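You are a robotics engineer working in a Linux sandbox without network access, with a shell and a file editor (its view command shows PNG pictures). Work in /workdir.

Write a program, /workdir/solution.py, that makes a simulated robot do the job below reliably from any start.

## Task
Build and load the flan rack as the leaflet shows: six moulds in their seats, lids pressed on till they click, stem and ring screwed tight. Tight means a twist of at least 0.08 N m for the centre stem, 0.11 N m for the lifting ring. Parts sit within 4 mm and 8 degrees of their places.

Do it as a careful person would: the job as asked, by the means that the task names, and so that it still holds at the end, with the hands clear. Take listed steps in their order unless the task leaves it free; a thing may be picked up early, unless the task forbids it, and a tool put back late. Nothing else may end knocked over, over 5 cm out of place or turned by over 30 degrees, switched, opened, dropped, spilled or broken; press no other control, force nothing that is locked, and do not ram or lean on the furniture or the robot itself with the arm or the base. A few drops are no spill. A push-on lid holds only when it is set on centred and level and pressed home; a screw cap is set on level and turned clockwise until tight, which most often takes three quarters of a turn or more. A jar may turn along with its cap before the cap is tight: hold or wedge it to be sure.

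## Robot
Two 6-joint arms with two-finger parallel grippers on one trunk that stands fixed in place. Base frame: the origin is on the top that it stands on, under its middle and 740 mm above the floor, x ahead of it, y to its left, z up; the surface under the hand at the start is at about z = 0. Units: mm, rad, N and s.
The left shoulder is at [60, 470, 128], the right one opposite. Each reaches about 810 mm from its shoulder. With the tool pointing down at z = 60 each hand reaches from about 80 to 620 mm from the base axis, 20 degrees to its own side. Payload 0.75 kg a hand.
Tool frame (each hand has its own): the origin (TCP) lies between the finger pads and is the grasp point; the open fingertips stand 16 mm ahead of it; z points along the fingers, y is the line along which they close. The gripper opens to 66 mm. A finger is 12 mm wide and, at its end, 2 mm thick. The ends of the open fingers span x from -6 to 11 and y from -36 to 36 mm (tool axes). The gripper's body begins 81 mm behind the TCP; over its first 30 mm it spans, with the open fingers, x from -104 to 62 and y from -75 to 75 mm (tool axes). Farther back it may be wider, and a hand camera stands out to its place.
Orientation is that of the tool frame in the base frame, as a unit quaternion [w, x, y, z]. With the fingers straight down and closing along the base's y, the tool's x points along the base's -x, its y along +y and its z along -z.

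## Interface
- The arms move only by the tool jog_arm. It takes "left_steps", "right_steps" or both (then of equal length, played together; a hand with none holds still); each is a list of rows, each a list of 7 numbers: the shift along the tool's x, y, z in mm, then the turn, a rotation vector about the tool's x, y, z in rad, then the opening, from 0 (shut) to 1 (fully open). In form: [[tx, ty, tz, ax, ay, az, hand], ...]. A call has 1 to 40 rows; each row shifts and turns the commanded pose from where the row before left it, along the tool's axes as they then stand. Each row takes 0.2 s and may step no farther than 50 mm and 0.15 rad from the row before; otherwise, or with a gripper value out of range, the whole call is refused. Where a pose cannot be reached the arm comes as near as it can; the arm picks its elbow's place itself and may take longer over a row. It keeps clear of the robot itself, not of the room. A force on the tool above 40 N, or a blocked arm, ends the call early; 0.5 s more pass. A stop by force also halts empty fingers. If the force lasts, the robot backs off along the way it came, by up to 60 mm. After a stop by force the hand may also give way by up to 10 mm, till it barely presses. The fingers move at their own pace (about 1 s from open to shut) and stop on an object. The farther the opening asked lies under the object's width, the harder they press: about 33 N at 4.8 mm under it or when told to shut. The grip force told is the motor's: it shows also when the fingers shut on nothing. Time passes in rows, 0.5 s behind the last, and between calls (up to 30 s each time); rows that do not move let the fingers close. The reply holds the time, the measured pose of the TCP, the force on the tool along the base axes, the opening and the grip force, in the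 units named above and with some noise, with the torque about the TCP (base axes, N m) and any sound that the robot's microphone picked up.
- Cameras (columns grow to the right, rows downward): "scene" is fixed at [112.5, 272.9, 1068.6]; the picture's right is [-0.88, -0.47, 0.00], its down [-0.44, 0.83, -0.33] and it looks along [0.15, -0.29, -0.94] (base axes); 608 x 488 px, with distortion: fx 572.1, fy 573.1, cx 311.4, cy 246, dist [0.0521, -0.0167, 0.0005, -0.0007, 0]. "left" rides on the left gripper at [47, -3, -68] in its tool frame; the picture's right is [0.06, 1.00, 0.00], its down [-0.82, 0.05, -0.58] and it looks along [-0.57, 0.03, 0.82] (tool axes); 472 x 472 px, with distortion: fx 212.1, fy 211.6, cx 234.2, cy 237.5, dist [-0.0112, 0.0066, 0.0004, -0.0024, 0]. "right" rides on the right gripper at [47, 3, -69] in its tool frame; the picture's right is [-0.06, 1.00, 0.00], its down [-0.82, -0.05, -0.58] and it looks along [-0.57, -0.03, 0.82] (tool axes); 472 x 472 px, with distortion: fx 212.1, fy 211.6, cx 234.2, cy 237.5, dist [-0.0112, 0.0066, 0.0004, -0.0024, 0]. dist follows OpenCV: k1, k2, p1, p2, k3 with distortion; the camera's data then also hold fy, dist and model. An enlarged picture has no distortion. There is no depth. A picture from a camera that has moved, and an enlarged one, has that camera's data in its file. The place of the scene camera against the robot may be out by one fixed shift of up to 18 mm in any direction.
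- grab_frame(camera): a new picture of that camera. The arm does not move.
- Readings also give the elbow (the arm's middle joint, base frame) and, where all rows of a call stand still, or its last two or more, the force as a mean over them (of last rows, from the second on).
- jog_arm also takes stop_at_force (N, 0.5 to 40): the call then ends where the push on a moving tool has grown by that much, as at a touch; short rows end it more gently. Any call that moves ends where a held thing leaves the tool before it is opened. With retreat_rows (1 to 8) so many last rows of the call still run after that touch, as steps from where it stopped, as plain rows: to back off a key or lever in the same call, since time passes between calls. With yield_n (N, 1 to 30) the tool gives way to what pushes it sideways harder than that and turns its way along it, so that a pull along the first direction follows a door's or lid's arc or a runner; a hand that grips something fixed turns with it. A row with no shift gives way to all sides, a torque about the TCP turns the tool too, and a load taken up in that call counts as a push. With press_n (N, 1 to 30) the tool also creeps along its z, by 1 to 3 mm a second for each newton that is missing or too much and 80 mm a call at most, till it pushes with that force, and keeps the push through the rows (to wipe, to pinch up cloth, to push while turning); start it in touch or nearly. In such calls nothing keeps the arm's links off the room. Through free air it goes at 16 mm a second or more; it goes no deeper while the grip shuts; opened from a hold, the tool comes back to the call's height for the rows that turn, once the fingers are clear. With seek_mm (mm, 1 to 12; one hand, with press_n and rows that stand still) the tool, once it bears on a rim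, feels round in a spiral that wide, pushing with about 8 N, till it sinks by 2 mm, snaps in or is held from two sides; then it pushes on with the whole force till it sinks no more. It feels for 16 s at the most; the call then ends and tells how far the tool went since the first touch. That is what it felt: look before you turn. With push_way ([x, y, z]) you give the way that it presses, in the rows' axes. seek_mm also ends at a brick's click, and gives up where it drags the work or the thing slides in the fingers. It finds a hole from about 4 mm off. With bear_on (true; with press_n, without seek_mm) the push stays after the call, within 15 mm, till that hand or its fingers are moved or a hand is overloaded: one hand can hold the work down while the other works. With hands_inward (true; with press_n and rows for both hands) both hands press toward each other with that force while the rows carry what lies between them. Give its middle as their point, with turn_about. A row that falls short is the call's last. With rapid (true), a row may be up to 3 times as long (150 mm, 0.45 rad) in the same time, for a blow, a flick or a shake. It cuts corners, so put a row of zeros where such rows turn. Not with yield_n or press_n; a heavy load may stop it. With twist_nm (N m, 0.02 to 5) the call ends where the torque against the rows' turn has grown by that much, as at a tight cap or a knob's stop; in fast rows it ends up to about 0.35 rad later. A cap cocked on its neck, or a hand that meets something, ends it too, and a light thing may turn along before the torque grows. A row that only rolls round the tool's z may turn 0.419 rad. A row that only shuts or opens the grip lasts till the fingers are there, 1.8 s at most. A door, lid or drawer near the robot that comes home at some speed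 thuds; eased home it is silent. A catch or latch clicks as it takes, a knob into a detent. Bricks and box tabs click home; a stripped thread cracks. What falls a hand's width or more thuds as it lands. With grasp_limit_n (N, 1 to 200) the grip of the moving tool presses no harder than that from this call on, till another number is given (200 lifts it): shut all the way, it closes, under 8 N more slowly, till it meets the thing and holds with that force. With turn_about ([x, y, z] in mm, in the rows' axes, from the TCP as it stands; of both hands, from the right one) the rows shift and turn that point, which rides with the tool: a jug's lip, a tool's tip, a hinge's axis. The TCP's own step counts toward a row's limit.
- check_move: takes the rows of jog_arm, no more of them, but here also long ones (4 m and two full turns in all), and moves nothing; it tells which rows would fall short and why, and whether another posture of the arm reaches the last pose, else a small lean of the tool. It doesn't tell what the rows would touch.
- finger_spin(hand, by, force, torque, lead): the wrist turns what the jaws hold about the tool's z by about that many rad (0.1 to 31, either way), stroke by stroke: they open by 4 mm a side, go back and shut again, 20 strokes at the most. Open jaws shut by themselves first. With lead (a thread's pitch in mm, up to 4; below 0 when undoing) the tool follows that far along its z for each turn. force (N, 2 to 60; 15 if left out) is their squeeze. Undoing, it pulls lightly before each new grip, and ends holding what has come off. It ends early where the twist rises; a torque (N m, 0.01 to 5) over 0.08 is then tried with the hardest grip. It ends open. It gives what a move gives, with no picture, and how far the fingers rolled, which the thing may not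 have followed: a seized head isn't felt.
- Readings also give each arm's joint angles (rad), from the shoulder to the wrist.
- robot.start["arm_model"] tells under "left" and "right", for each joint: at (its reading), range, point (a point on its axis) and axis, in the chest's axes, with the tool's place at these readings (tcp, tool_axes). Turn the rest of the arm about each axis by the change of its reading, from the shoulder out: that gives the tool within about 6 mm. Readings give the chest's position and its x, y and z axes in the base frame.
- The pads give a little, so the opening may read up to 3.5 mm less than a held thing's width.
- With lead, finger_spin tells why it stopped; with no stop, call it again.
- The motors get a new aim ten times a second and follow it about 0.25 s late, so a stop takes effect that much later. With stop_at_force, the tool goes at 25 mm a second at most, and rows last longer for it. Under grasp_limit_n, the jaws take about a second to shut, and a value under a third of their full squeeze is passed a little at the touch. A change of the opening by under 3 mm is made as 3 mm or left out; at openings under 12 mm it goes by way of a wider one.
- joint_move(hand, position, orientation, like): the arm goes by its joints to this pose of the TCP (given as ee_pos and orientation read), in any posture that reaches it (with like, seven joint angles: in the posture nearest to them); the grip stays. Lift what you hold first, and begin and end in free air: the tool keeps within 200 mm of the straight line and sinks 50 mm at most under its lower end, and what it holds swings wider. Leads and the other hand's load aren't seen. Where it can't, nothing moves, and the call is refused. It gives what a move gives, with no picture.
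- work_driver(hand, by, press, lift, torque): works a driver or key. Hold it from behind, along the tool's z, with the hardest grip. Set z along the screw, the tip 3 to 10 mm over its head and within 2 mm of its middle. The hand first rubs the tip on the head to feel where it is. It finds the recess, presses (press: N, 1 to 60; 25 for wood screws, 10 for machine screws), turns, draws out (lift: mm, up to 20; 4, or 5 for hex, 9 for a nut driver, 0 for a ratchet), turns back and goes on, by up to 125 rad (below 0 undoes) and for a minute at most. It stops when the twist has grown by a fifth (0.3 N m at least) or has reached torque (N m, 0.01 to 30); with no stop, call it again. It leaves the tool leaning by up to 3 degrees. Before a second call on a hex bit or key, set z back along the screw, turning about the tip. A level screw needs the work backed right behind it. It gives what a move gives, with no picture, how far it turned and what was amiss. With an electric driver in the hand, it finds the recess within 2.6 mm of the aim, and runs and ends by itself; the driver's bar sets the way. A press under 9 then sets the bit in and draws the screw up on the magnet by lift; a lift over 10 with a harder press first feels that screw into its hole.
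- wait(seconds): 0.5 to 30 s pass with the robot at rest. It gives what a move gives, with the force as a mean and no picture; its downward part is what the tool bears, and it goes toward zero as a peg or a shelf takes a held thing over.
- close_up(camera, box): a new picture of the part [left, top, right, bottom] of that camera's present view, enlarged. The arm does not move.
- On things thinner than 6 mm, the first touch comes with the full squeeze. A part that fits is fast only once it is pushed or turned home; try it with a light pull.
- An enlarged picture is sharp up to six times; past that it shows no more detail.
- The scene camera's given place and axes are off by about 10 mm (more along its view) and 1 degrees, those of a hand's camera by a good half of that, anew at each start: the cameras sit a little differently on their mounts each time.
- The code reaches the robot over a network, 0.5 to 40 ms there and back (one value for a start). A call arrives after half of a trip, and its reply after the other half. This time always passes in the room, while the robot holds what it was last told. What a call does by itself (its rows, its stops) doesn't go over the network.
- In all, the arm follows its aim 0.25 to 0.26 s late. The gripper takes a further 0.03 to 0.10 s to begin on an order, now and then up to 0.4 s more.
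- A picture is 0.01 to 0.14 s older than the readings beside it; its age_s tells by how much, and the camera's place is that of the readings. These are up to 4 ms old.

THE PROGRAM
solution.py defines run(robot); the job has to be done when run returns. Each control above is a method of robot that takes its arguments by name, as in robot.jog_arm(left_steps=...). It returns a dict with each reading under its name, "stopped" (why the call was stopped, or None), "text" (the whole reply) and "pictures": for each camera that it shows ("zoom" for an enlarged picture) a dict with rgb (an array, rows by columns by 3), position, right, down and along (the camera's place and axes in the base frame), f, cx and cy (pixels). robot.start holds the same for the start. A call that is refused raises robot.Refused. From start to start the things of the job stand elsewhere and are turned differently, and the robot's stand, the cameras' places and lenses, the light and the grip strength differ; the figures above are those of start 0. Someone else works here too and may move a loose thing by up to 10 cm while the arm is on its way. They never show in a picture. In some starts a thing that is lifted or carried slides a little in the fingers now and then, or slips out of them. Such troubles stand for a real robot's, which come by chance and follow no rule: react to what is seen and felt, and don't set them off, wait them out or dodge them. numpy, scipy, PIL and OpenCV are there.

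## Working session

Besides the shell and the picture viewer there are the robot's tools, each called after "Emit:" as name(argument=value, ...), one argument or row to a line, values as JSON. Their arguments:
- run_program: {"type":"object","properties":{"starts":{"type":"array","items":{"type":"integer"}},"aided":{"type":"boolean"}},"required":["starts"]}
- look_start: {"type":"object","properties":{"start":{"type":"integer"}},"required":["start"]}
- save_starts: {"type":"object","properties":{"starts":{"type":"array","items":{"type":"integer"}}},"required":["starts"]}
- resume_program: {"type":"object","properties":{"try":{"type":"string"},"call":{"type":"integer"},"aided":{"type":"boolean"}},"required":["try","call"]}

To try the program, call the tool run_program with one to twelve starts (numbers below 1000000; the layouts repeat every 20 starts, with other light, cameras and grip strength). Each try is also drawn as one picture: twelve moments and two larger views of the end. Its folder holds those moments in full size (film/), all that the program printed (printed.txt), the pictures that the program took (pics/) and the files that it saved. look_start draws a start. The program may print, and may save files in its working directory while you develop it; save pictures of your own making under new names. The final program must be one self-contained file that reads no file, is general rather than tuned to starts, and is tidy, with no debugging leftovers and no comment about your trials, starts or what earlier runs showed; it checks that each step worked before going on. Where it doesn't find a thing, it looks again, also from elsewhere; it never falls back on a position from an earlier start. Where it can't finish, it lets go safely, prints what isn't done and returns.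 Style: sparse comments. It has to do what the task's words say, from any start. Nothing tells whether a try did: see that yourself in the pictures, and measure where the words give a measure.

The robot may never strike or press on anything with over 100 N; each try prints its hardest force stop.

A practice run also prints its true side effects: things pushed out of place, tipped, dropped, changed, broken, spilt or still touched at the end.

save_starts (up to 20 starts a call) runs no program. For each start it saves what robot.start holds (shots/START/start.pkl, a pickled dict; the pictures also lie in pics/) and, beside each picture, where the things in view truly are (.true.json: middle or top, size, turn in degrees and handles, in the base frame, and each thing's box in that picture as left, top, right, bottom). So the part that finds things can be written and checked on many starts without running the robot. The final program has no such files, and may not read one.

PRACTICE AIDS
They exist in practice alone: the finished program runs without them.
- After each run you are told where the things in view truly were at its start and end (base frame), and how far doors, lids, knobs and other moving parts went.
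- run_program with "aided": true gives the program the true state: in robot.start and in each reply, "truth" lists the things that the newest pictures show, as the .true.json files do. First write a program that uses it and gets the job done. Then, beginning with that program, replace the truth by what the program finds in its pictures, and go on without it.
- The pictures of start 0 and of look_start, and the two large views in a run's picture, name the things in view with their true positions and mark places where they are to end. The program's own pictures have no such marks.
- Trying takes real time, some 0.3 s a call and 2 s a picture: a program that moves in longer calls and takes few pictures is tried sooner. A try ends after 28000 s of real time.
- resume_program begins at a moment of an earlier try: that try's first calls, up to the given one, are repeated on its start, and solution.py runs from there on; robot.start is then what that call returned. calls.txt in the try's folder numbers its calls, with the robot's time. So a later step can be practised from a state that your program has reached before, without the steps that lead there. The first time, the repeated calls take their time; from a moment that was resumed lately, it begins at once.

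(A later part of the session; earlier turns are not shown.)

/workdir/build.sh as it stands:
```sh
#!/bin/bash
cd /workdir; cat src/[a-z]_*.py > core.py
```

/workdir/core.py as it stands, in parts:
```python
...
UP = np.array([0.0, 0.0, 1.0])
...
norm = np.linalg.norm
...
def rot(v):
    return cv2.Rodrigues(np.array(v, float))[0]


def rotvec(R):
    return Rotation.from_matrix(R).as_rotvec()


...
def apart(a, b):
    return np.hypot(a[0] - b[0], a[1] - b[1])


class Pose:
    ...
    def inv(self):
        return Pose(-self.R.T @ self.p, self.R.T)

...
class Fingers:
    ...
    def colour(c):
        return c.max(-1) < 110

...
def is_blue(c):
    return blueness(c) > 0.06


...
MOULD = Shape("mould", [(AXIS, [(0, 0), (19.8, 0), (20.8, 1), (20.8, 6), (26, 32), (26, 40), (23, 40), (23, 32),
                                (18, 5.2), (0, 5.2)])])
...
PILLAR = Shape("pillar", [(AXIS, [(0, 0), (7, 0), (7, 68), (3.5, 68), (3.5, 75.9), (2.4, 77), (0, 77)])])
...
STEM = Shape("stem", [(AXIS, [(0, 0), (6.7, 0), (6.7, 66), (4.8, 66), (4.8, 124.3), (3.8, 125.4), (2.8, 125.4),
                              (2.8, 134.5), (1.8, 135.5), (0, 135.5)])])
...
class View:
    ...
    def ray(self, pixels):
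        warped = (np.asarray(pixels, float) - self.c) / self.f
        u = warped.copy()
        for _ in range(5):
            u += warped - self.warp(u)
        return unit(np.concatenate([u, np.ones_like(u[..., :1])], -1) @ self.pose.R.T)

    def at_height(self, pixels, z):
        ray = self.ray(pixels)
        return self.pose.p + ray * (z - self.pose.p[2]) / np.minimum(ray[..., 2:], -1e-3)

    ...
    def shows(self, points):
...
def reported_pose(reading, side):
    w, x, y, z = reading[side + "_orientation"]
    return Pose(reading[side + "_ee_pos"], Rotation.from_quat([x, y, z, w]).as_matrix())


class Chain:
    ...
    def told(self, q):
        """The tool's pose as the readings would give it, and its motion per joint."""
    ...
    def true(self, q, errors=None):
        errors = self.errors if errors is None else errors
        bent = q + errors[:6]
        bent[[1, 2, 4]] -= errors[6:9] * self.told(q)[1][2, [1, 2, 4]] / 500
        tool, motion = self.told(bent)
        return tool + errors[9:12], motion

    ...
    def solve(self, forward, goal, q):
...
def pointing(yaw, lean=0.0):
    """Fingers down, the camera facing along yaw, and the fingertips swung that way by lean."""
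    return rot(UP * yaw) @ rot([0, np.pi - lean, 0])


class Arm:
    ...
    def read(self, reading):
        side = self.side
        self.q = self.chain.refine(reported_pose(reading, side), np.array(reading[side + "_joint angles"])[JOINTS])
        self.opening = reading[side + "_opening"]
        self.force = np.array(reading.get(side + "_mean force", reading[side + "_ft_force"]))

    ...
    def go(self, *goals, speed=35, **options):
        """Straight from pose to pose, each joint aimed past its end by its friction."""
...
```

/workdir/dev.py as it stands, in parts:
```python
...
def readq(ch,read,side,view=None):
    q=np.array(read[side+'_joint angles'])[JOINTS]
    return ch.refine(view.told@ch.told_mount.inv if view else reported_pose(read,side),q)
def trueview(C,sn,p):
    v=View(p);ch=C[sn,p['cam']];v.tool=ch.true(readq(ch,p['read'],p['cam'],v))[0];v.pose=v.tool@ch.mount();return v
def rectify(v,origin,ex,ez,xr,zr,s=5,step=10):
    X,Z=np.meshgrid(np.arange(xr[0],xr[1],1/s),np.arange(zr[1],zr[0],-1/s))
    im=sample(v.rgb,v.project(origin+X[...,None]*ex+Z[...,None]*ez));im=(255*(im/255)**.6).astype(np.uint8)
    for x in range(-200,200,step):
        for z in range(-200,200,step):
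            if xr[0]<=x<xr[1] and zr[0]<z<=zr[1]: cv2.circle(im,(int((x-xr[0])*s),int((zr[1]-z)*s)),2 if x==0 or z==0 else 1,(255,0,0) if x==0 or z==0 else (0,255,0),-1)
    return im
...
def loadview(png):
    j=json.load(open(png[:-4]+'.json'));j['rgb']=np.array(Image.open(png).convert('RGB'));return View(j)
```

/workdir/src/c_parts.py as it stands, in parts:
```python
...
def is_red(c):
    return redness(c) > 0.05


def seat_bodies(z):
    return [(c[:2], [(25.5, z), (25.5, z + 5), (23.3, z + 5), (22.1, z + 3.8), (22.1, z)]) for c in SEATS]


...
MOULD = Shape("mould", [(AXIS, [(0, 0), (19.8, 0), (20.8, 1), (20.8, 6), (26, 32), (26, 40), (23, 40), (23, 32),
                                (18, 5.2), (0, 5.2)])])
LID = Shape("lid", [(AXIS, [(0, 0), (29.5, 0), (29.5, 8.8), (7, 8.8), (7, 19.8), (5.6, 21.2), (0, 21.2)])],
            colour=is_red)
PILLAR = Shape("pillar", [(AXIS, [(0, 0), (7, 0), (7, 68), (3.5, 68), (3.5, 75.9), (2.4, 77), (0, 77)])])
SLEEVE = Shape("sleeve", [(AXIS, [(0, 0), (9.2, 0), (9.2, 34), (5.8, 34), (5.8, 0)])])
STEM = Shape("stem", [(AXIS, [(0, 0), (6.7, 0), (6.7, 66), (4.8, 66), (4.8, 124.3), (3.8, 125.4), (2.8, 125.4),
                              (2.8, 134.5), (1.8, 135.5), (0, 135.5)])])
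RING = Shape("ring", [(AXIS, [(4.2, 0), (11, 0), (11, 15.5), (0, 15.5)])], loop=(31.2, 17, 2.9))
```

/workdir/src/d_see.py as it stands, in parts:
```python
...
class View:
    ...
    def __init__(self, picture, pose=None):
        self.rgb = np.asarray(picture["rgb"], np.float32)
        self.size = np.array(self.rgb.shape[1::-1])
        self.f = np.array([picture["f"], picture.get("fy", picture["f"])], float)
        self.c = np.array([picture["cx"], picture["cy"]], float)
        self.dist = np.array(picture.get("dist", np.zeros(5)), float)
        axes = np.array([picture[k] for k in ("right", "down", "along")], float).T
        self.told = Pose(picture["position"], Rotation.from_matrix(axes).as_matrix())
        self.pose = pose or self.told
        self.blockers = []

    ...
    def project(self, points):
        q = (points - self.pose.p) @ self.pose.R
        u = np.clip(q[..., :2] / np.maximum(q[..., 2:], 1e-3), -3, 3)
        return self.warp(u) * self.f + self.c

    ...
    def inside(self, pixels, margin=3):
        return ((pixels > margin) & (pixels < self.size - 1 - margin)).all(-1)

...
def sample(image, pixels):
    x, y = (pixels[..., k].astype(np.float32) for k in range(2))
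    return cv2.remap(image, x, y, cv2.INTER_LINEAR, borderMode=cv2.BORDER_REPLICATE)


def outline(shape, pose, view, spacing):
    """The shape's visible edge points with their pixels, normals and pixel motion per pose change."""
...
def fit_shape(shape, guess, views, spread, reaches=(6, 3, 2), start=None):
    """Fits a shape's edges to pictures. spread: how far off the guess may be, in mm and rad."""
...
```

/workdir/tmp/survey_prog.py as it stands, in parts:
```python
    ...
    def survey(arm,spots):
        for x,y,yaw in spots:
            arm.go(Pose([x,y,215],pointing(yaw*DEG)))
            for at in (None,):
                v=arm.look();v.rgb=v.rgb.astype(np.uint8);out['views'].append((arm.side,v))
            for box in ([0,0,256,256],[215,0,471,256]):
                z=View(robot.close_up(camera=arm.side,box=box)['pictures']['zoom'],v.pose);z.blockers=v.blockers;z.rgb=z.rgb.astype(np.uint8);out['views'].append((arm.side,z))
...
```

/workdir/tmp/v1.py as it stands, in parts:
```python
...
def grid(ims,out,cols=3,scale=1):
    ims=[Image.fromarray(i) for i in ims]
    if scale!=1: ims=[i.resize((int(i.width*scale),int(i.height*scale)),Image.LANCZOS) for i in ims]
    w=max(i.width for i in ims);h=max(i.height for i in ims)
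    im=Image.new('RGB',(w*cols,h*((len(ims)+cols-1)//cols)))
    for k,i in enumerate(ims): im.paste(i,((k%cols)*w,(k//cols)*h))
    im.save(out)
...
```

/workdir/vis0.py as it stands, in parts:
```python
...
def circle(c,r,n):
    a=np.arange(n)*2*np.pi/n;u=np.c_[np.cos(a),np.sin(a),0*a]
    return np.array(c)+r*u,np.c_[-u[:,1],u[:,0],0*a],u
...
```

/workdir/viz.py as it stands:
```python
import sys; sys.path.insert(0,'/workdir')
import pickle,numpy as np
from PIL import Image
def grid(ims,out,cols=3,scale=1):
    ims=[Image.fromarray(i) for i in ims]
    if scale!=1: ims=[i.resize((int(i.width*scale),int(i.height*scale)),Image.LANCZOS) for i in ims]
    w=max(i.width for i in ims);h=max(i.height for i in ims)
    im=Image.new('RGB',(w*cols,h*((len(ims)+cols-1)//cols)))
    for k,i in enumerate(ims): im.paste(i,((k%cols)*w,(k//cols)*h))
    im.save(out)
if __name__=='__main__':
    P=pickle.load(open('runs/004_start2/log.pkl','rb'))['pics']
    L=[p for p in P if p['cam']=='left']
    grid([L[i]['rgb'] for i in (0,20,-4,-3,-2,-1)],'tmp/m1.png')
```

```bash
cd /workdir; python3 - <<'E'
import pickle,numpy as np
np.set_printoptions(precision=1,suppress=True,linewidth=220,floatmode='fixed')
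HH=pickle.load(open('runs/010_start5/H.pkl','rb'))
c,s=np.cos(1.2),np.sin(1.2)
for k in (0,1,22,25):
    H=np.array(HH[k]);H[:,:2]=H[:,:2]@np.array([[c,-s],[s,c]])
    print(k);print(H.T[[0,1,2,3,4,5,6,7]])
E
```

```text
0
[[  0.5   0.1  -0.6   0.8   1.1   1.5   2.1  -0.1  -0.2  -0.3  -0.4  -0.5  -0.5  -0.9  -0.9  -0.8  -0.3]
 [  0.7   0.6   0.2  -0.1  -0.2  -0.1  -0.1  -0.3  -0.4  -0.3  -0.3  -0.2  -0.2  -0.1  -0.0  -0.0   0.2]
 [ -7.3  -4.4  -2.8   1.2   1.9   4.0   4.8   4.6   4.5   5.7   5.6   5.6   5.6   5.6   5.7   5.7   6.3]
 [  3.6   3.8   4.8   4.2   4.4   4.4   4.3   3.6  -3.6  -4.5  -5.0  -5.2  -5.6  -5.4  -5.4  -5.4  -5.0]
 [  9.8   6.5   8.1   8.5   9.3   8.3  10.3   8.7   8.3   4.9   3.7   2.4   1.1  -0.2  -2.9  -5.2  -6.2]
 [  2.1   6.0   6.7   0.8  -2.8  -8.4 -14.4 -11.2 -10.1  -8.7  -6.4  -4.3  -2.2  -0.2   3.9   7.7   7.2]
 [  5.4   6.9   5.4   6.1   5.0   4.8   4.5   4.5   4.4   5.1   5.1   5.1   5.1   4.3   4.3   4.4   4.3]
 [ -0.8  -4.9  -3.4   0.1   0.4   2.4   2.0   0.3  -0.3  -0.2  -1.2  -2.0  -2.8  -1.7  -3.1  -4.6  -3.3]]
1
[[ 0.2  0.5  0.1  0.6 -0.2 -0.1  0.0  0.1  1.3  1.2 -0.4 -0.4 -0.4 -0.5 -0.6 -0.2]
 [ 0.5  0.5  0.5  0.5 -0.6 -0.8 -0.6 -0.6  1.4  0.3 -0.1 -0.1 -0.1 -0.0  0.2  0.2]
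 [-6.2 -3.4 -0.9  0.6  2.7  2.9  3.5  3.7  3.8  3.8  3.8  3.9  3.9  4.3  4.5  4.9]
 [ 4.7  1.7  1.2 -0.5 -0.2  0.7  0.7  0.4 -0.0 -0.2 -0.1 -0.0 -0.0 -1.1  1.1  0.6]
 [ 4.0  3.4  1.4  1.4  1.5 -0.3 -1.3 -1.8 -2.5 -2.5 -0.3 -1.4 -2.4 -3.1 -5.4 -5.6]
 [ 8.2  8.1 11.3  9.0  1.7  4.0  3.5  3.7  4.4  4.3  0.9  2.3  3.9  3.6  6.7  5.7]
 [ 5.4  8.2  9.2 12.7  9.7  5.2  2.6  0.5  7.4  7.5  6.9  6.6  6.4  8.6  6.1  6.7]
 [-3.1 -4.6 -8.1 -7.9  2.6  0.7  1.4  0.9 -5.2 -9.2 -2.7 -2.8 -3.2 -0.9 -2.1 -0.6]]
22
[[  0.3   0.7   0.3   0.2   0.3   0.6   1.6   1.6  -0.5  -0.5  -0.5  -0.5   0.5   0.7   0.7   1.1  -0.4  -0.4  -0.4  -0.7]
 [  0.4   0.8   0.8   0.5   0.5  -1.2  -1.0  -0.9   0.2   0.2   0.3   0.3   0.3   0.3  -0.0   0.2   0.4   0.4   0.4   0.5]
 [ -3.4  -1.7  -0.5   0.5   0.7   2.7   2.7   2.8   3.3   3.4   3.6   3.7   3.5   3.6   4.6   6.0   5.9   5.9   5.9   6.0]
 [ -3.0  -0.9  -0.3  -0.8  -0.4   0.3  -0.0   0.2  -0.3  -0.1   0.2   0.1   1.2  -0.2   0.3   0.0   0.8   0.4   0.2  -0.7]
 [  4.9   8.3   8.8   8.4   8.7   7.9   8.5   9.9  11.6  10.9  10.4   9.9  10.0   9.4   7.8   4.9   5.5   4.4   3.3   2.4]
 [  2.9  -0.2   0.6  -0.6  -1.7  -7.1  -8.1 -10.9 -15.5 -14.7 -14.5 -13.9 -13.4 -12.9 -13.5 -13.3 -14.0 -12.1 -10.2  -9.1]
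 [  2.2   3.5   5.8   8.3   9.8   3.0   0.1  -3.4  -0.8  -0.2   0.5   1.5  -0.0   2.4   1.0   2.0   1.7   2.8   3.9   7.3]
 [  3.1   3.1   1.4   2.2   2.4   7.3   2.3   0.3   8.9   9.8  11.2  12.1   8.9   5.8   4.8   1.4   4.6   3.9   3.2   4.5]]
25
[[ -0.7  -0.7   0.6   0.7   0.4  -0.3   0.5   0.9   1.4   0.8  -1.0  -1.0  -1.1  -1.0   1.8   2.3   0.6   0.5   0.3  -1.1]
 [  1.6   1.2   1.1   0.6   0.4  -1.8  -1.4   0.4   0.6   0.6   0.0   0.1   0.1   0.0  -0.0  -0.4  -0.5  -0.5  -0.4   1.3]
 [-11.3 -10.5  -7.5  -7.3  -5.9  -2.8  -1.4   0.7   2.2   3.4   3.2   3.2   3.3   3.6   6.4   6.4   6.3   6.3   6.2   6.3]
 [  7.0   3.6   1.7   1.1   0.2  -0.1   0.0   0.2   0.7   0.3  -0.8  -0.2  -0.2  -0.2   0.0  -0.3   0.7   0.5   0.3  -0.5]
 [  9.5  10.2   9.9  11.4  13.3  16.1  14.5  12.5  10.0   8.0   7.9   5.7   3.2   1.2  -0.7   0.9   3.7   3.5   3.1   3.3]
 [ 12.4  11.9   5.8   5.9   6.4  -0.3   1.0   0.6  -0.4  -1.0  -0.2   3.5   7.3   9.7   3.2   0.5  -3.9  -3.6  -2.6  -3.2]
 [ -1.2   2.2   5.8   6.7   8.6   1.0  -3.3  -0.9   0.1   2.0   3.3   3.3   3.5   3.6   3.0   1.8  -1.9  -3.8  -5.4   1.6]
 [ -5.4  -2.7   1.6  -1.3  -3.6   5.6   2.0  -0.1  -3.2  -4.3  -0.6  -1.2  -1.6  -0.9  -0.7  -5.9  -1.7  -3.5  -5.6  -0.1]]
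```

```bash
cd /workdir; cat > solution.py <<'E'
import sys; sys.path.insert(0,'/workdir')
from core import *
import pickle,time,traceback
np.set_printoptions(precision=2,suppress=True,linewidth=200)
def run(robot):
    R=Arm(robot,'right');rng=np.random.default_rng(0);P=np.array([0,0,40.]);out={}
    R.go(Pose([230,-30,110],pointing(1.2)));aim=R.chain.told(R.aim)[0];A=aim
    def play(poses,**k):
        nonlocal aim
        rows=[]
        for p in poses: s=aim.inv@p;rows.append([*map(float,np.r_[s.p,rotvec(s.R)]),1]);aim=p
        r=robot.jog_arm(right_steps=rows,**k);return reported_pose(r,'right')
    T=rot(UP*1.2)
    kinds={'v10':[(0,0,15),(0,0,15),(0,0,10),(0,0,5),(0,0,0)],'slow':[(0,0,15),(0,0,15),(0,0,10),(0,0,6),(0,0,4),(0,0,2),(0,0,0),(0,0,0)],
      'diag':[(0,6,15),(0,6,15),(0,3,10),(0,0,5),(0,0,0),(0,0,0)],'diag2':[(0,6,15),(0,6,15),(0,3,10),(0,0,5),(0,0,5),(0,0,3),(0,0,1.5),(0,0,0),(0,0,0)]}
    for name,way in kinds.items():
        for jit in (0,1):
            E=[]
            for i in range(12):
                d=rng.uniform(-1,1,3)*[1,1,0]*jit;g=A+T@d
                p=play([g+T@np.array(w,float) for w in way]);E.append(T.T@(p(P)-g(P)))
            E=np.array(E[1:]);print(name,jit,E.mean(0),E.std(0))
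        s=''
        for i in range(4): p=play([g]*4);s+=str(T.T@(p(P)-g(P))-E[-1])
        print(s)
E
```

```text
(no output)
```

Emit:
run_program(
  starts=[5],
)

```text
start 5: the program ran to its end; ended at 212 s after 113 calls; force stops 0; side effects: none; picture: runs/011_start5/film.png
truly, at the start (base frame, mm): footed flan rack middle [225.0, 83.0, 15.0], turned -177.0 degrees; pillar middle [230.0, 277.0, 47.0], turned -92.0 degrees; pillar middle [320.0, 275.0, 47.0], turned -92.0 degrees; pillar middle [410.0, 272.0, 47.0], turned -92.0 degrees; upper flan rack middle [415.0, 7.0, 20.0], turned -93.0 degrees; flan mould middle [230.0, 452.0, 28.0], turned -92.0 degrees; flan mould middle [227.0, 364.0, 28.0], turned -92.0 degrees; flan mould middle [325.0, 450.0, 28.0], turned -92.0 degrees; flan mould middle [322.0, 362.0, 28.0], turned -92.0 degrees; flan mould middle [420.0, 447.0, 28.0], turned -92.0 degrees; flan mould middle [417.0, 359.0, 28.0], turned -92.0 degrees; stem sleeve middle [299.0, -191.0, 25.0], turned -117.0 degrees; mould lid middle [230.0, -278.0, 19.0], turned -86.0 degrees; mould lid middle [235.0, -368.0, 19.0], turned -86.0 degrees; mould lid middle [324.0, -272.0, 19.0], turned -86.0 degrees; mould lid middle [401.0, -360.0, 19.0], turned -87.0 degrees
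truly, at the end (base frame, mm): footed flan rack middle [225.0, 83.0, 15.0], turned -177.0 degrees; pillar middle [230.0, 277.0, 47.0], turned -92.0 degrees; pillar middle [320.0, 275.0, 47.0], turned -92.0 degrees; pillar middle [410.0, 272.0, 47.0], turned -92.0 degrees; upper flan rack middle [415.0, 7.0, 20.0], turned -93.0 degrees; flan mould middle [230.0, 452.0, 28.0], turned -92.0 degrees; flan mould middle [227.0, 364.0, 28.0], turned -92.0 degrees; flan mould middle [325.0, 450.0, 28.0], turned -92.0 degrees; flan mould middle [322.0, 362.0, 28.0], turned -92.0 degrees; flan mould middle [420.0, 447.0, 28.0], turned -92.0 degrees; flan mould middle [417.0, 359.0, 28.0], turned -92.0 degrees; stem sleeve middle [299.0, -191.0, 25.0], turned -117.0 degrees; mould lid middle [235.0, -368.0, 19.0], turned -86.0 degrees; mould lid middle [324.0, -272.0, 19.0], turned -86.0 degrees; mould lid middle [401.0, -360.0, 19.0], turned -87.0 degrees; mould lid middle [434.0, -252.0, 19.0], turned 61.0 degrees
v10 0 [ 1.91 -2.24  3.42] [0.51 0.36 1.22]
v10 1 [ 1.7  -1.64  3.06] [0.46 0.56 1.08]
[-0.27 -0.05 -0.5 ][-0.4   0.01 -0.7 ][-0.62  0.03 -0.9 ][-0.84  0.05 -1.3 ]
slow 0 [ 1.68 -1.52  3.54] [0.45 0.08 0.6 ]
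slow 1 [ 1.4  -1.67  3.22] [0.45 0.42 1.28]
[-0.19 -0.07 -0.3 ][-0.39 -0.13 -0.5 ][-0.73 -0.37 -0.6 ][-0.82 -0.4  -0.8 ]
diag 0 [1.14 0.46 2.72] [0.42 0.35 0.49]
diag 1 [1.25 0.46 3.15] [0.53 0.32 1.22]
[-0.06 -0.13 -0.2 ][-0.31 -0.16 -0.5 ][-0.42 -0.42 -0.9 ][-0.52 -0.45 -1.1 ]
diag2 0 [1.4  0.02 3.3 ] [0.26 0.18 0.45]
diag2 1 [ 1.71 -0.04  3.86] [0.44 0.28 0.95]
[-0.15 -0.17 -0.3 ][-0.63 -0.33 -0.4 ][-0.78 -0.5  -0.6 ][-0.94 -0.49 -0.9 ]
```

```bash
cd /workdir; cat > tmp/v3.py <<'E'
from dev import *
ims=[]
for f,idx in (('008_start18',(0,6,12,18)),('008_start10',(3,9,15,21)),('008_start7',(3,6,12,18))):
    S=pickle.load(open(f'runs/{f}/survey.pkl','rb'))
    ims+=[S['views'][i][1].rgb for i in idx]
grid(ims,'tmp/m1.png',4,.8)
E
python3 -m tmp.v3
```

```text
(no output)
```

View /workdir/tmp/m1.png

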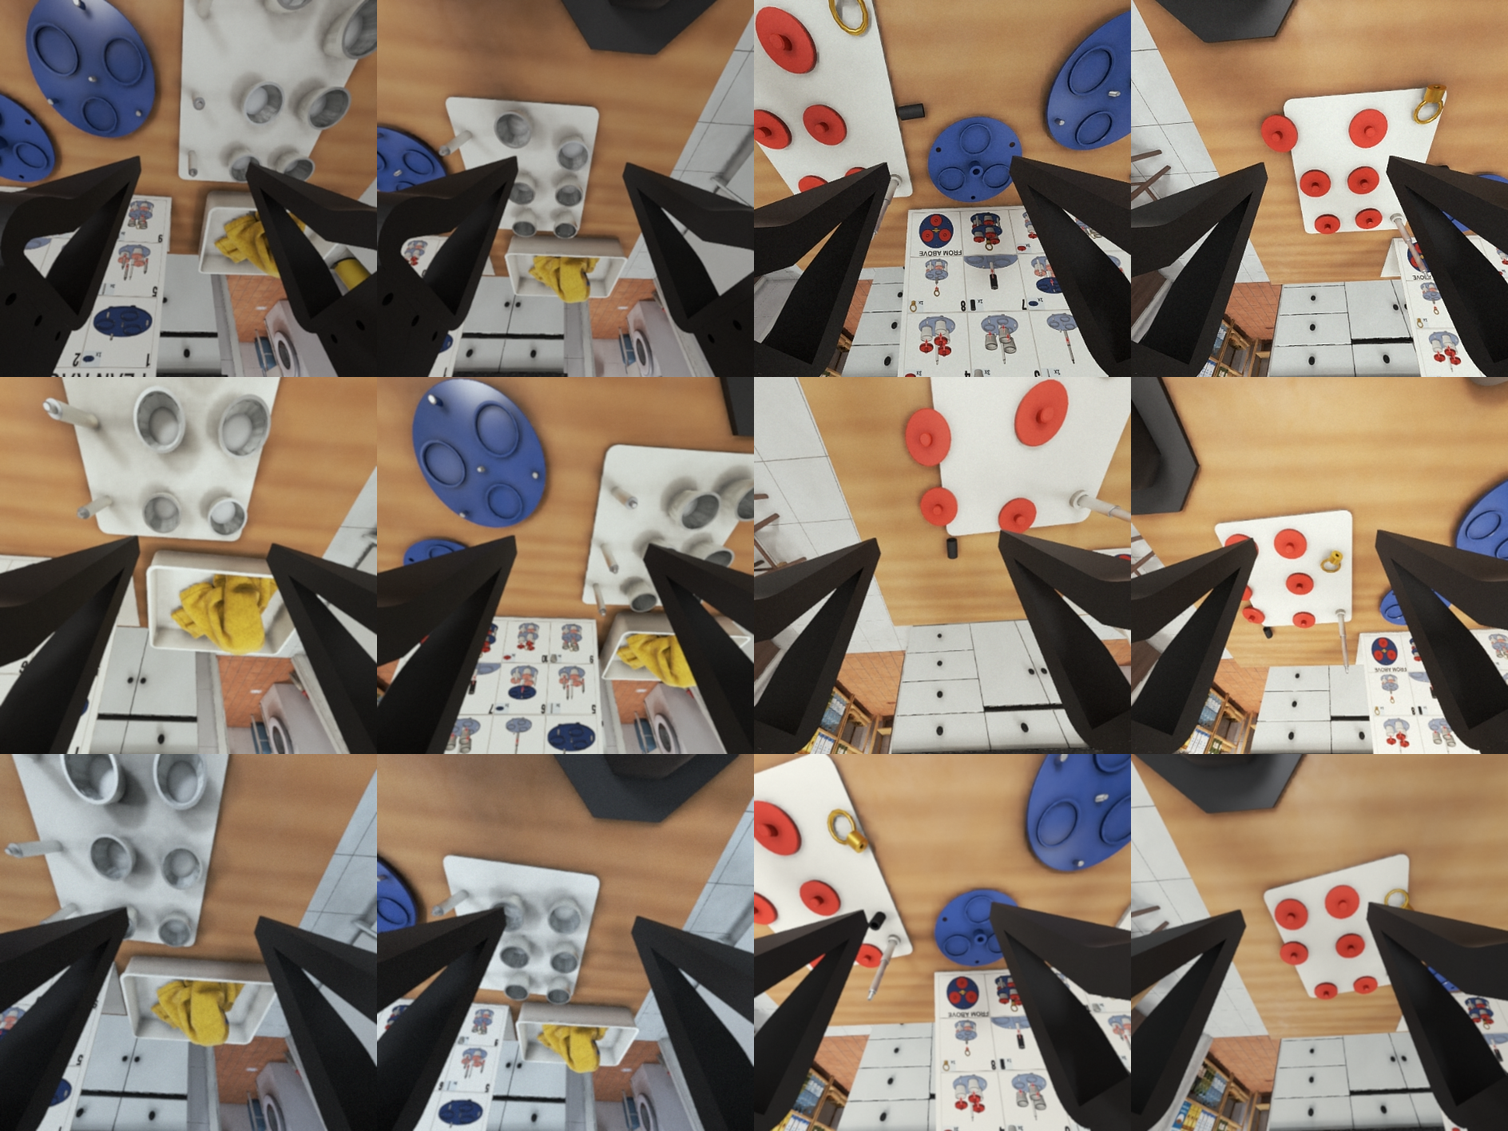

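```bash
cd /workdir; cat >> src/e_find.py <<'E'


def edge_field(view):
    """Each pixel's edge direction as a double-angle vector, about as long for faint edges as for strong ones."""
    if view.field is None:
        smooth = cv2.GaussianBlur(view.rgb, (0, 0), 0.9)
        gx, gy = (cv2.Sobel(smooth, -1, k, 1 - k, scale=1 / 8) for k in (1, 0))
        xx, xy, yy = (gx * gx).sum(2), (gx * gy).sum(2), (gy * gy).sum(2)
        view.field = cv2.GaussianBlur(np.dstack([xx - yy, 2 * xy]) / (xx + yy + 9)[..., None], (0, 0), 1.0)
    return view.field


def hunt(shape, views, centre, reach, rests, count=1):
    """The likeliest places within reach of centre for a shape that lies in one of the rests (poses at the origin)."""
    tile = np.stack([*np.meshgrid(np.arange(-19.0, 20, 2), np.arange(-19.0, 20, 2)), np.zeros((20, 20))], -1).reshape(-1, 3)
    spans = [40 * (np.arange(n) - (n - 1) / 2) for n in np.ceil(np.broadcast_to(reach, 2) / 20)]
    found = []
    for x, y, rest in itertools.product(*spans, rests):
        pose = rest + [centre[0] + x, centre[1] + y, 0]
        total, weight = 0, 0
        for view in views:
            if not view.inside(view.project(pose(UP * shape.height / 2)), -20):
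                continue
            points, _, normals, _ = outline(shape, pose, view, 6)
            if len(points) < 8:
                continue
            few = slice(None, None, 1 + len(points) // 50)
            nx, ny = normals[few].T
            field = sample(edge_field(view), view.project(points[few] + tile[:, None]))
            share = np.sqrt(len(points))
            total = total + share * (field[..., 0] * (nx * nx - ny * ny) + field[..., 1] * 2 * nx * ny).mean(1)
            weight += share
        if weight:
            found.append((total.max() / (weight + 8), pose + tile[total.argmax()]))
    return distinct([pose for _, pose in sorted(found, key=lambda item: -item[0])], shape)[:count]


def distinct(poses, shape):
    kept = []
    for pose in poses:
        if all(apart(pose.p, other.p) > shape.radius or pose.axis @ other.axis < 0.9 for other in kept):
            kept.append(pose)
    return kept
E
sed -i 's/        self.blockers = \[\]/        self.blockers, self.field = [], None/' src/d_see.py; ./build.sh
cat >> dev.py <<'E'
def truth(sn):
    T=[]
    for f in glob.glob(f'shots/{sn%20}/pics/*.true.json'):
        for t in json.load(open(f))['things']:
            if all(norm(np.subtract(t['centre'],u['centre']))>3 for u in T):T.append(t)
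    return T
def survey(f):
    S=pickle.load(open(f'runs/{f}/survey.pkl','rb'));V={'left':[],'right':[]}
    for h,v in S['views']: v.rgb=v.rgb.astype(np.float32);v.field=None;V[h].append(v)
    T=truth(int(f.split('start')[1]));off=S['rack'].p-[t for t in T if t['name'].startswith('footed')][0]['centre'];off[2]=0
    for t in T:t['p']=t['centre']+off
    return S,V,T
SURV=['007_start0','007_start1','008_start10','008_start18','008_start7','008_start5']
E
cat > tmp/s1.py <<'E'
from dev import *
import time
for f in SURV:
    S,V,T=survey(f)
    for sh,h,c,n in ((MOULD,'left',(350,330),9),(PILLAR,'left',(350,330),6),(STEM,'right',(420,-230),3)):
        Z=[v for i,v in enumerate(V[h]) if i%3]
        t=time.time();H=hunt(sh,Z,c,(180,180) if sh is not STEM else 100,[Pose(8*UP)],n);t=time.time()-t;s=''
        for p in H:
            F=fit_shape(sh,p,Z,[3,3,3,.03,.03,.01],(4,2));d=min([apart(F.pose.p,u['p']) for u in T if sh.name in u['name']]+[999])
            s+=f' {F.score:.2f}{"*" if d<9 else ""}({F.pose.p[2]:.0f})'+(str(F.pose.p.round()) if sh is STEM else '')
        print(f[4:],sh.name,f'{t:.1f}s',s)
E
python3 -m tmp.s1
```

```text
Traceback (most recent call last):
  File "/workdir/tmp/s1.py", line 7, in <module>
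    t=time.time();H=hunt(sh,Z,c,(180,180) if sh is not STEM else 100,[Pose(8*UP)],n);t=time.time()-t;s=''
                    ~~~~^^^^^^^^^^^^^^^^^^^^^^^^^^^^^^^^^^^^^^^^^^^^^^^^^^^^^^^^^^^^
  File "/workdir/dev.py", line 31, in hunt
    fs=[fit_shape(sh,guess.moved(np.r_[r.normal(0,sp,3),r.normal(0,.02,3)]),views,[6,6,6,.05,.05,.05],reaches) for k in range(n)]
                                                                                                                        ~~~~~^^^
TypeError: 'list' object cannot be interpreted as an integer
```

```bash
cd /workdir; sed -i 's/^def hunt(/def multistart(/' dev.py; python3 -m tmp.s1
```

```text
start0 mould 0.8s  0.47*(8) 0.47*(8) 0.53*(8) 0.51*(8) 0.49*(8) 0.51*(8) 0.11(9) 0.08(7) 0.08(8)
start0 pillar 0.5s  0.55*(7) 0.17(7) 0.61*(8) 0.24(8) 0.37(7) 0.55*(7)
start0 stem 0.2s  0.22(8)[ 332. -160.    8.] 0.17(10)[ 432. -256.   10.] 0.20(7)[ 498. -291.    7.]
start1 mould 0.6s  0.50*(8) 0.46(9) 0.41*(8) 0.42*(8) 0.40*(8) 0.48*(9) 0.27(9) 0.15(8) 0.26(9)
start1 pillar 0.4s  0.54*(10) 0.57*(9) 0.59*(9) 0.26(5) 0.26(7) 0.29(9)
start1 stem 0.2s  0.20(8)[ 383. -139.    8.] 0.36(8)[ 467. -252.    8.] 0.04(7)[ 500. -299.    7.]
start10 mould 0.7s  0.47*(9) 0.47*(10) 0.47*(9) 0.46*(9) 0.48*(9) 0.51*(10) 0.16(6) 0.14(5) 0.15(9)
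start10 pillar 0.4s  0.56*(9) 0.51*(8) 0.56*(9) 0.23(8) 0.19(9) 0.20(6)
start10 stem 0.2s  0.45(9)[ 466. -185.    9.] 0.31(10)[ 419. -171.   10.] 0.20(8)[ 399. -144.    8.]
start18 mould 0.8s  0.35*(8) 0.41(12) 0.40*(9) 0.34*(8) 0.33*(9) 0.37*(8) 0.16(7) 0.15(8) 0.12(8)
start18 pillar 0.4s  0.44*(6) 0.53*(6) 0.48*(10) 0.27(9) 0.29(9) 0.24(10)
start18 stem 0.2s  0.68(9)[ 474. -226.    9.] 0.18(8)[ 391. -153.    8.] 0.32(8)[ 450. -279.    8.]
start7 mould 0.7s  0.37*(9) 0.37*(10) 0.36*(9) 0.37*(10) 0.27*(10) 0.41*(10) 0.13(9) 0.14(8) 0.11(7)
start7 pillar 0.4s  0.50*(9) 0.46*(8) 0.57*(6) 0.27(9) 0.22(7) 0.25(9)
start7 stem 0.2s  0.55(8)[ 502. -226.    8.] 0.21*(8)[ 441. -229.    8.] 0.15(7)[ 480. -135.    7.]
start5 mould 0.7s  0.43*(9) 0.44*(8) 0.41*(9) 0.43*(9) 0.45*(8) 0.40*(8) 0.20(3) 0.19(10) 0.13(9)
start5 pillar 0.4s  0.47*(8) 0.48*(7) 0.30(7) 0.46*(6) 0.17(9) 0.20(7)
start5 stem 0.2s  0.52(5)[ 433. -176.    5.] 0.47(9)[ 478. -196.    9.] 0.22(8)[ 445. -152.    8.]
```

```bash
cd /workdir; cat >> src/e_find.py <<'E'


def colour_spots(shape, views, centre, reach, count):
    """Places on the table where a small patch of the shape's colour stands alone."""
    xs, ys = (np.arange(c - r, c + r, 3.0) for c, r in zip(centre, np.broadcast_to(reach, 2)))
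    grid = np.stack([*np.meshgrid(xs, ys), np.full((len(ys), len(xs)), 14.0)], -1)
    hits, looks = 0.0, 0.5
    for view in views:
        seen = view.shows(grid.reshape(-1, 3)).reshape(grid.shape[:2])
        hits = hits + seen * shape.colour(sample(view.rgb, view.project(grid)))
        looks = looks + seen
    share = (hits / looks).astype(np.float32)
    merit = cv2.GaussianBlur(share, (0, 0), 3) - 1.5 * cv2.GaussianBlur(share, (0, 0), 12)
    peaks = (merit == cv2.dilate(merit, np.ones((15, 15)))) & (merit > 0.02)
    return list(grid[peaks][np.argsort(-merit[peaks])[:count]])
E
python3 - <<'E'
s=open('/workdir/src/c_parts.py').read()
s=s.replace('''def seat_bodies''','''def is_metal(c):
    return (np.ptp(c, axis=-1) < 0.33 * c.max(-1)) & (c.max(-1) > 65)


def is_black(c):
    return (c.max(-1) < 85) & (np.ptp(c, axis=-1) < 22)


def is_brass(c):
    return (c[..., 2] < 0.47 * c[..., 1]) & (c[..., 1] > 0.62 * c[..., 0])


def seat_bodies''')
s=s.replace("(18, 5.2), (0, 5.2)])])","(18, 5.2), (0, 5.2)])], colour=is_metal)")
s=s.replace("(2.4, 77), (0, 77)])])","(2.4, 77), (0, 77)])],\n               colour=is_metal)")
s=s.replace("(5.8, 34), (5.8, 0)])])","(5.8, 34), (5.8, 0)])], colour=is_black)")
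s=s.replace("(0, 135.5)])])","(0, 135.5)])], colour=is_metal)")
s=s.replace("loop=(31.2, 17, 2.9))","loop=(31.2, 17, 2.9), colour=is_brass)")
open('/workdir/src/c_parts.py','w').write(s)
E
./build.sh; cat > tmp/s2.py <<'E'
from dev import *
ims=[];ms=[]
for f in SURV:
    S,V,T=survey(f);Z=[v for i,v in enumerate(V['right']) if i%3]
    X,Y=np.meshgrid(np.arange(0,620,2.5),np.arange(100,-560,-2.5));G=np.dstack([X,Y,0*X+12]);A=[]
    for v in Z:
        c=sample(v.rgb,v.project(G));c[~v.shows(G.reshape(-1,3)).reshape(X.shape)]=np.nan;A.append(c)
    M=np.nan_to_num(np.nanmedian(A,0),nan=128);im=M.astype(np.uint8)
    for sh,col in((RING,(0,255,0)),(SLEEVE,(0,255,255))):
        for k,p in enumerate(colour_spots(sh,Z,(300,-300),(280,250),3)): cv2.circle(im,(int(p[0]/2.5),int((100-p[1])/2.5)),14-3*k,col,1)
    ims.append(im);ms.append(np.dstack([is_red(M),is_brass(M),is_black(M)]).astype(np.uint8)*255)
grid(ims+ms,'tmp/m1.png',6)
E
python3 -m tmp.s2 2>/dev/null
```

```text
(no output)
```

View /workdir/tmp/m1.png

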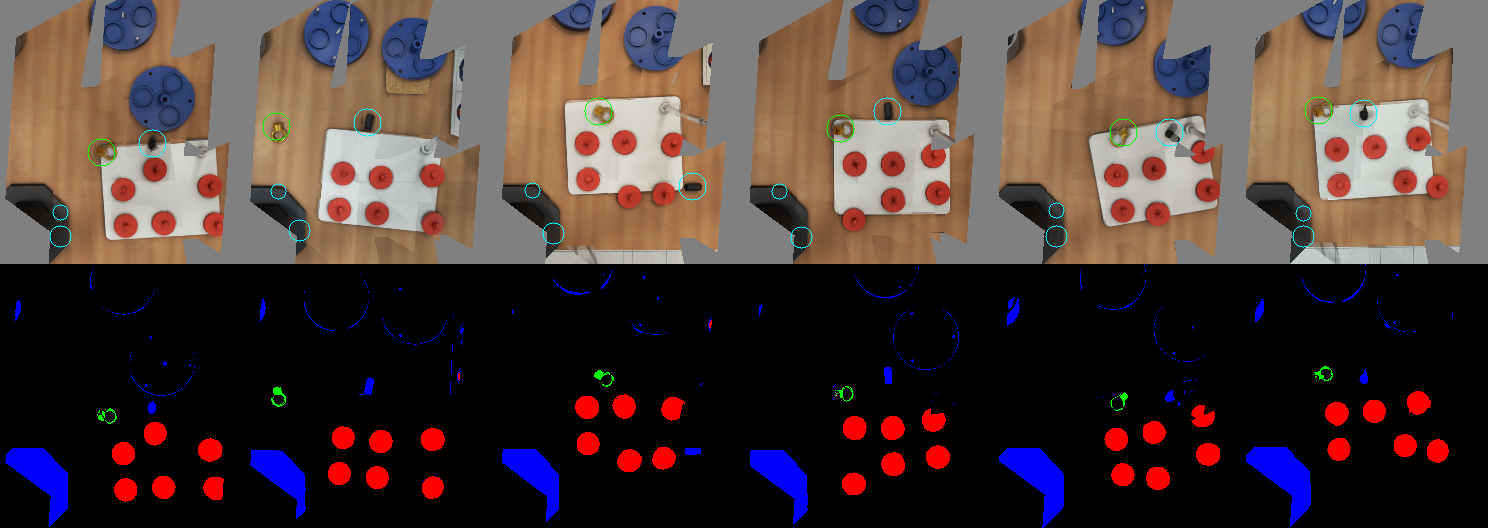

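```bash
cd /workdir; cat > tmp/s3.py <<'E'
from dev import *
ims=[]
for sn in range(20):
    v=loadview(f'shots/{sn}/pics/000_right.png');M=cv2.GaussianBlur(v.rgb,(0,0),.7)[:300]
    m=np.zeros(M.shape,np.uint8);m[is_metal(M)]=110;m[is_black(M)]=(0,90,90);m[is_blue(M)]=(0,0,255);m[is_brass(M)]=(255,255,0);m[is_red(M)]=(255,0,0)
    ims.append(np.vstack([M.astype(np.uint8),m]))
grid(ims,'tmp/m1.png',7,.45)
E
python3 -m tmp.s3
```

```text
(no output)
```

View /workdir/tmp/m1.png

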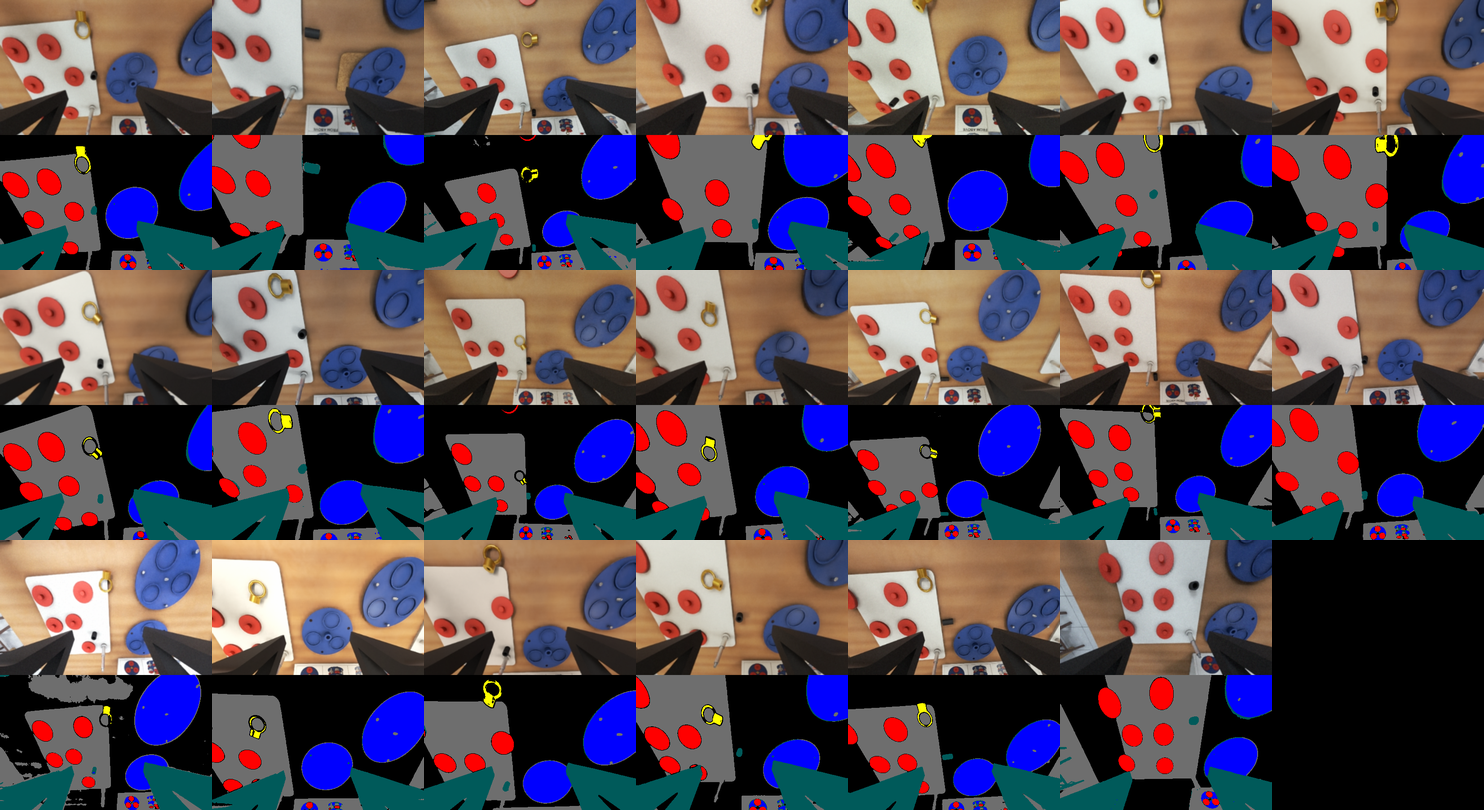

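```bash
cd /workdir; cat > tmp/v2.py <<'E'
from dev import *
C=pickle.load(open('tmp/chains.pkl','rb'))
P=pickle.load(open('runs/005_start14/log.pkl','rb'))['pics']
ims=[]
for i,a in ((37,0),(35,1)):
    p=P[i];v=trueview(C,14,p);ch=C[14,'right'];T=ch.true(readq(ch,p['read'],'right'))[0]
    ims.append(rectify(v,T.p-(T.R[:,0]*80 if a else 0),T.R[:,a],T.R[:,2],(-120,90),(-190,20),2.2,20))
S,V,T=survey('008_start18');a=V['right'][0];b=V['right'][6];c=V['left'][3];d=V['left'][6]
ims+=[v.rgb.astype(np.uint8) for v in (a,V['left'][0],c,d)]
grid(ims,'tmp/m1.png',3)
print([(t['name'],t['p']) for t in T if 'upper' in t['name']],S['rack'].p)
E
python3 -m tmp.v2
```

```text
[('upper flan rack', array([453.14, -82.03,  20.  ]))] [354.14  97.97   0.  ]
```

View /workdir/tmp/m1.png

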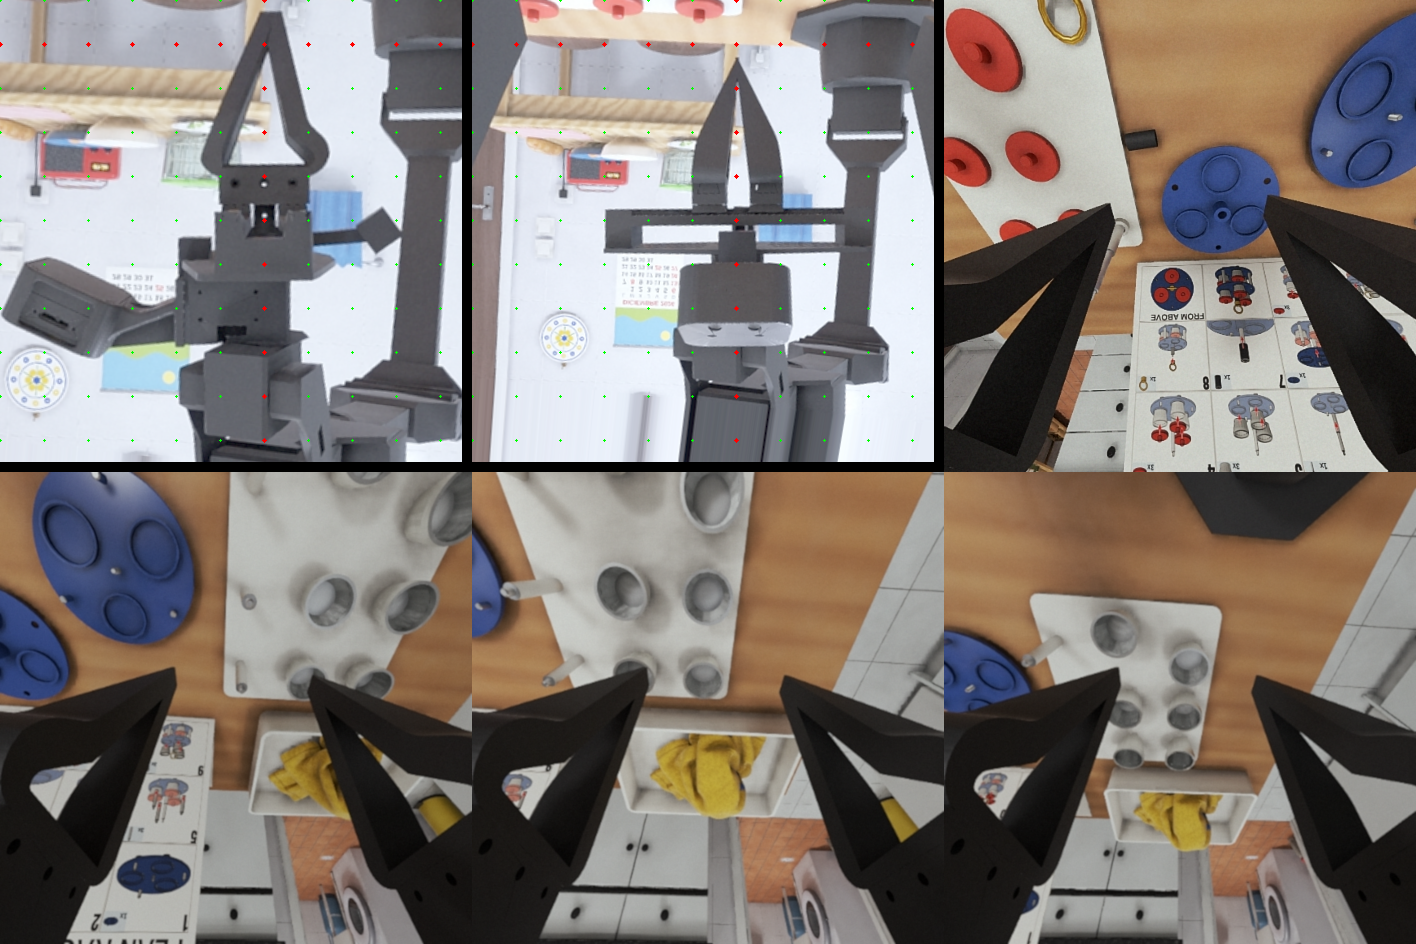

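```bash
cd /workdir; cat > tmp/v2.py <<'E'
from dev import *
def tri(obs):
    A=sum(np.eye(3)-np.outer(d,d) for o,d in obs);b=sum((np.eye(3)-np.outer(d,d))@o for o,d in obs);return np.linalg.solve(A,b)
ob=lambda v,px:(v.pose.p,v.ray(px))
S,V,T=survey('008_start18');a=V['right'][0];L=V['left']
c=a.at_height([194,264],3);d=a.ray([175,470]);print('leaflet corner',c,a.pose.p+d*(c[1]-a.pose.p[1])/d[1], a.at_height([280,262],3))
c=L[0].at_height([213,247],3);d=L[0].ray([208,470]);print('left corner',c,L[0].pose.p+d*(c[1]-L[0].pose.p[1])/d[1])
print('bin',tri([ob(L[0],[262,260]),ob(L[3],[143,257])]),tri([ob(L[6],[162,319]),ob(L[3],[143,257])]),L[6].at_height([170,298],0),L[6].at_height([300,298],0))
ims=[]
for sn in range(20):
    v=loadview(f'shots/{sn}/pics/000_scene.png')
    X,Y=np.meshgrid(np.arange(300,700,2.),np.arange(560,-560,-4.));im=sample(v.rgb,v.project(np.dstack([X,Y,0*X]))).astype(np.uint8)
    for x in (500,550,600): im[::6,(x-300)//2]=(0,255,0)
    for t in truth(sn): cv2.circle(im,(int((t['centre'][0]-300)/2),int((560-t['centre'][1])/4)),2,(255,0,255),-1)
    ims.append(im)
grid(ims,'tmp/m1.png',7)
E
python3 -m tmp.v2
```

```text
leaflet corner [ 558.17 -215.92    3.  ] [ 648.33 -215.92  234.48] [563.74 -67.19   3.  ]
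left corner [565.71 200.7    3.  ] [1606.06  200.7   143.01]
bin [559.59 281.26  40.42] [548.56 284.76  57.78] [563.86 279.73   0.  ] [544.63 561.86   0.  ]
```

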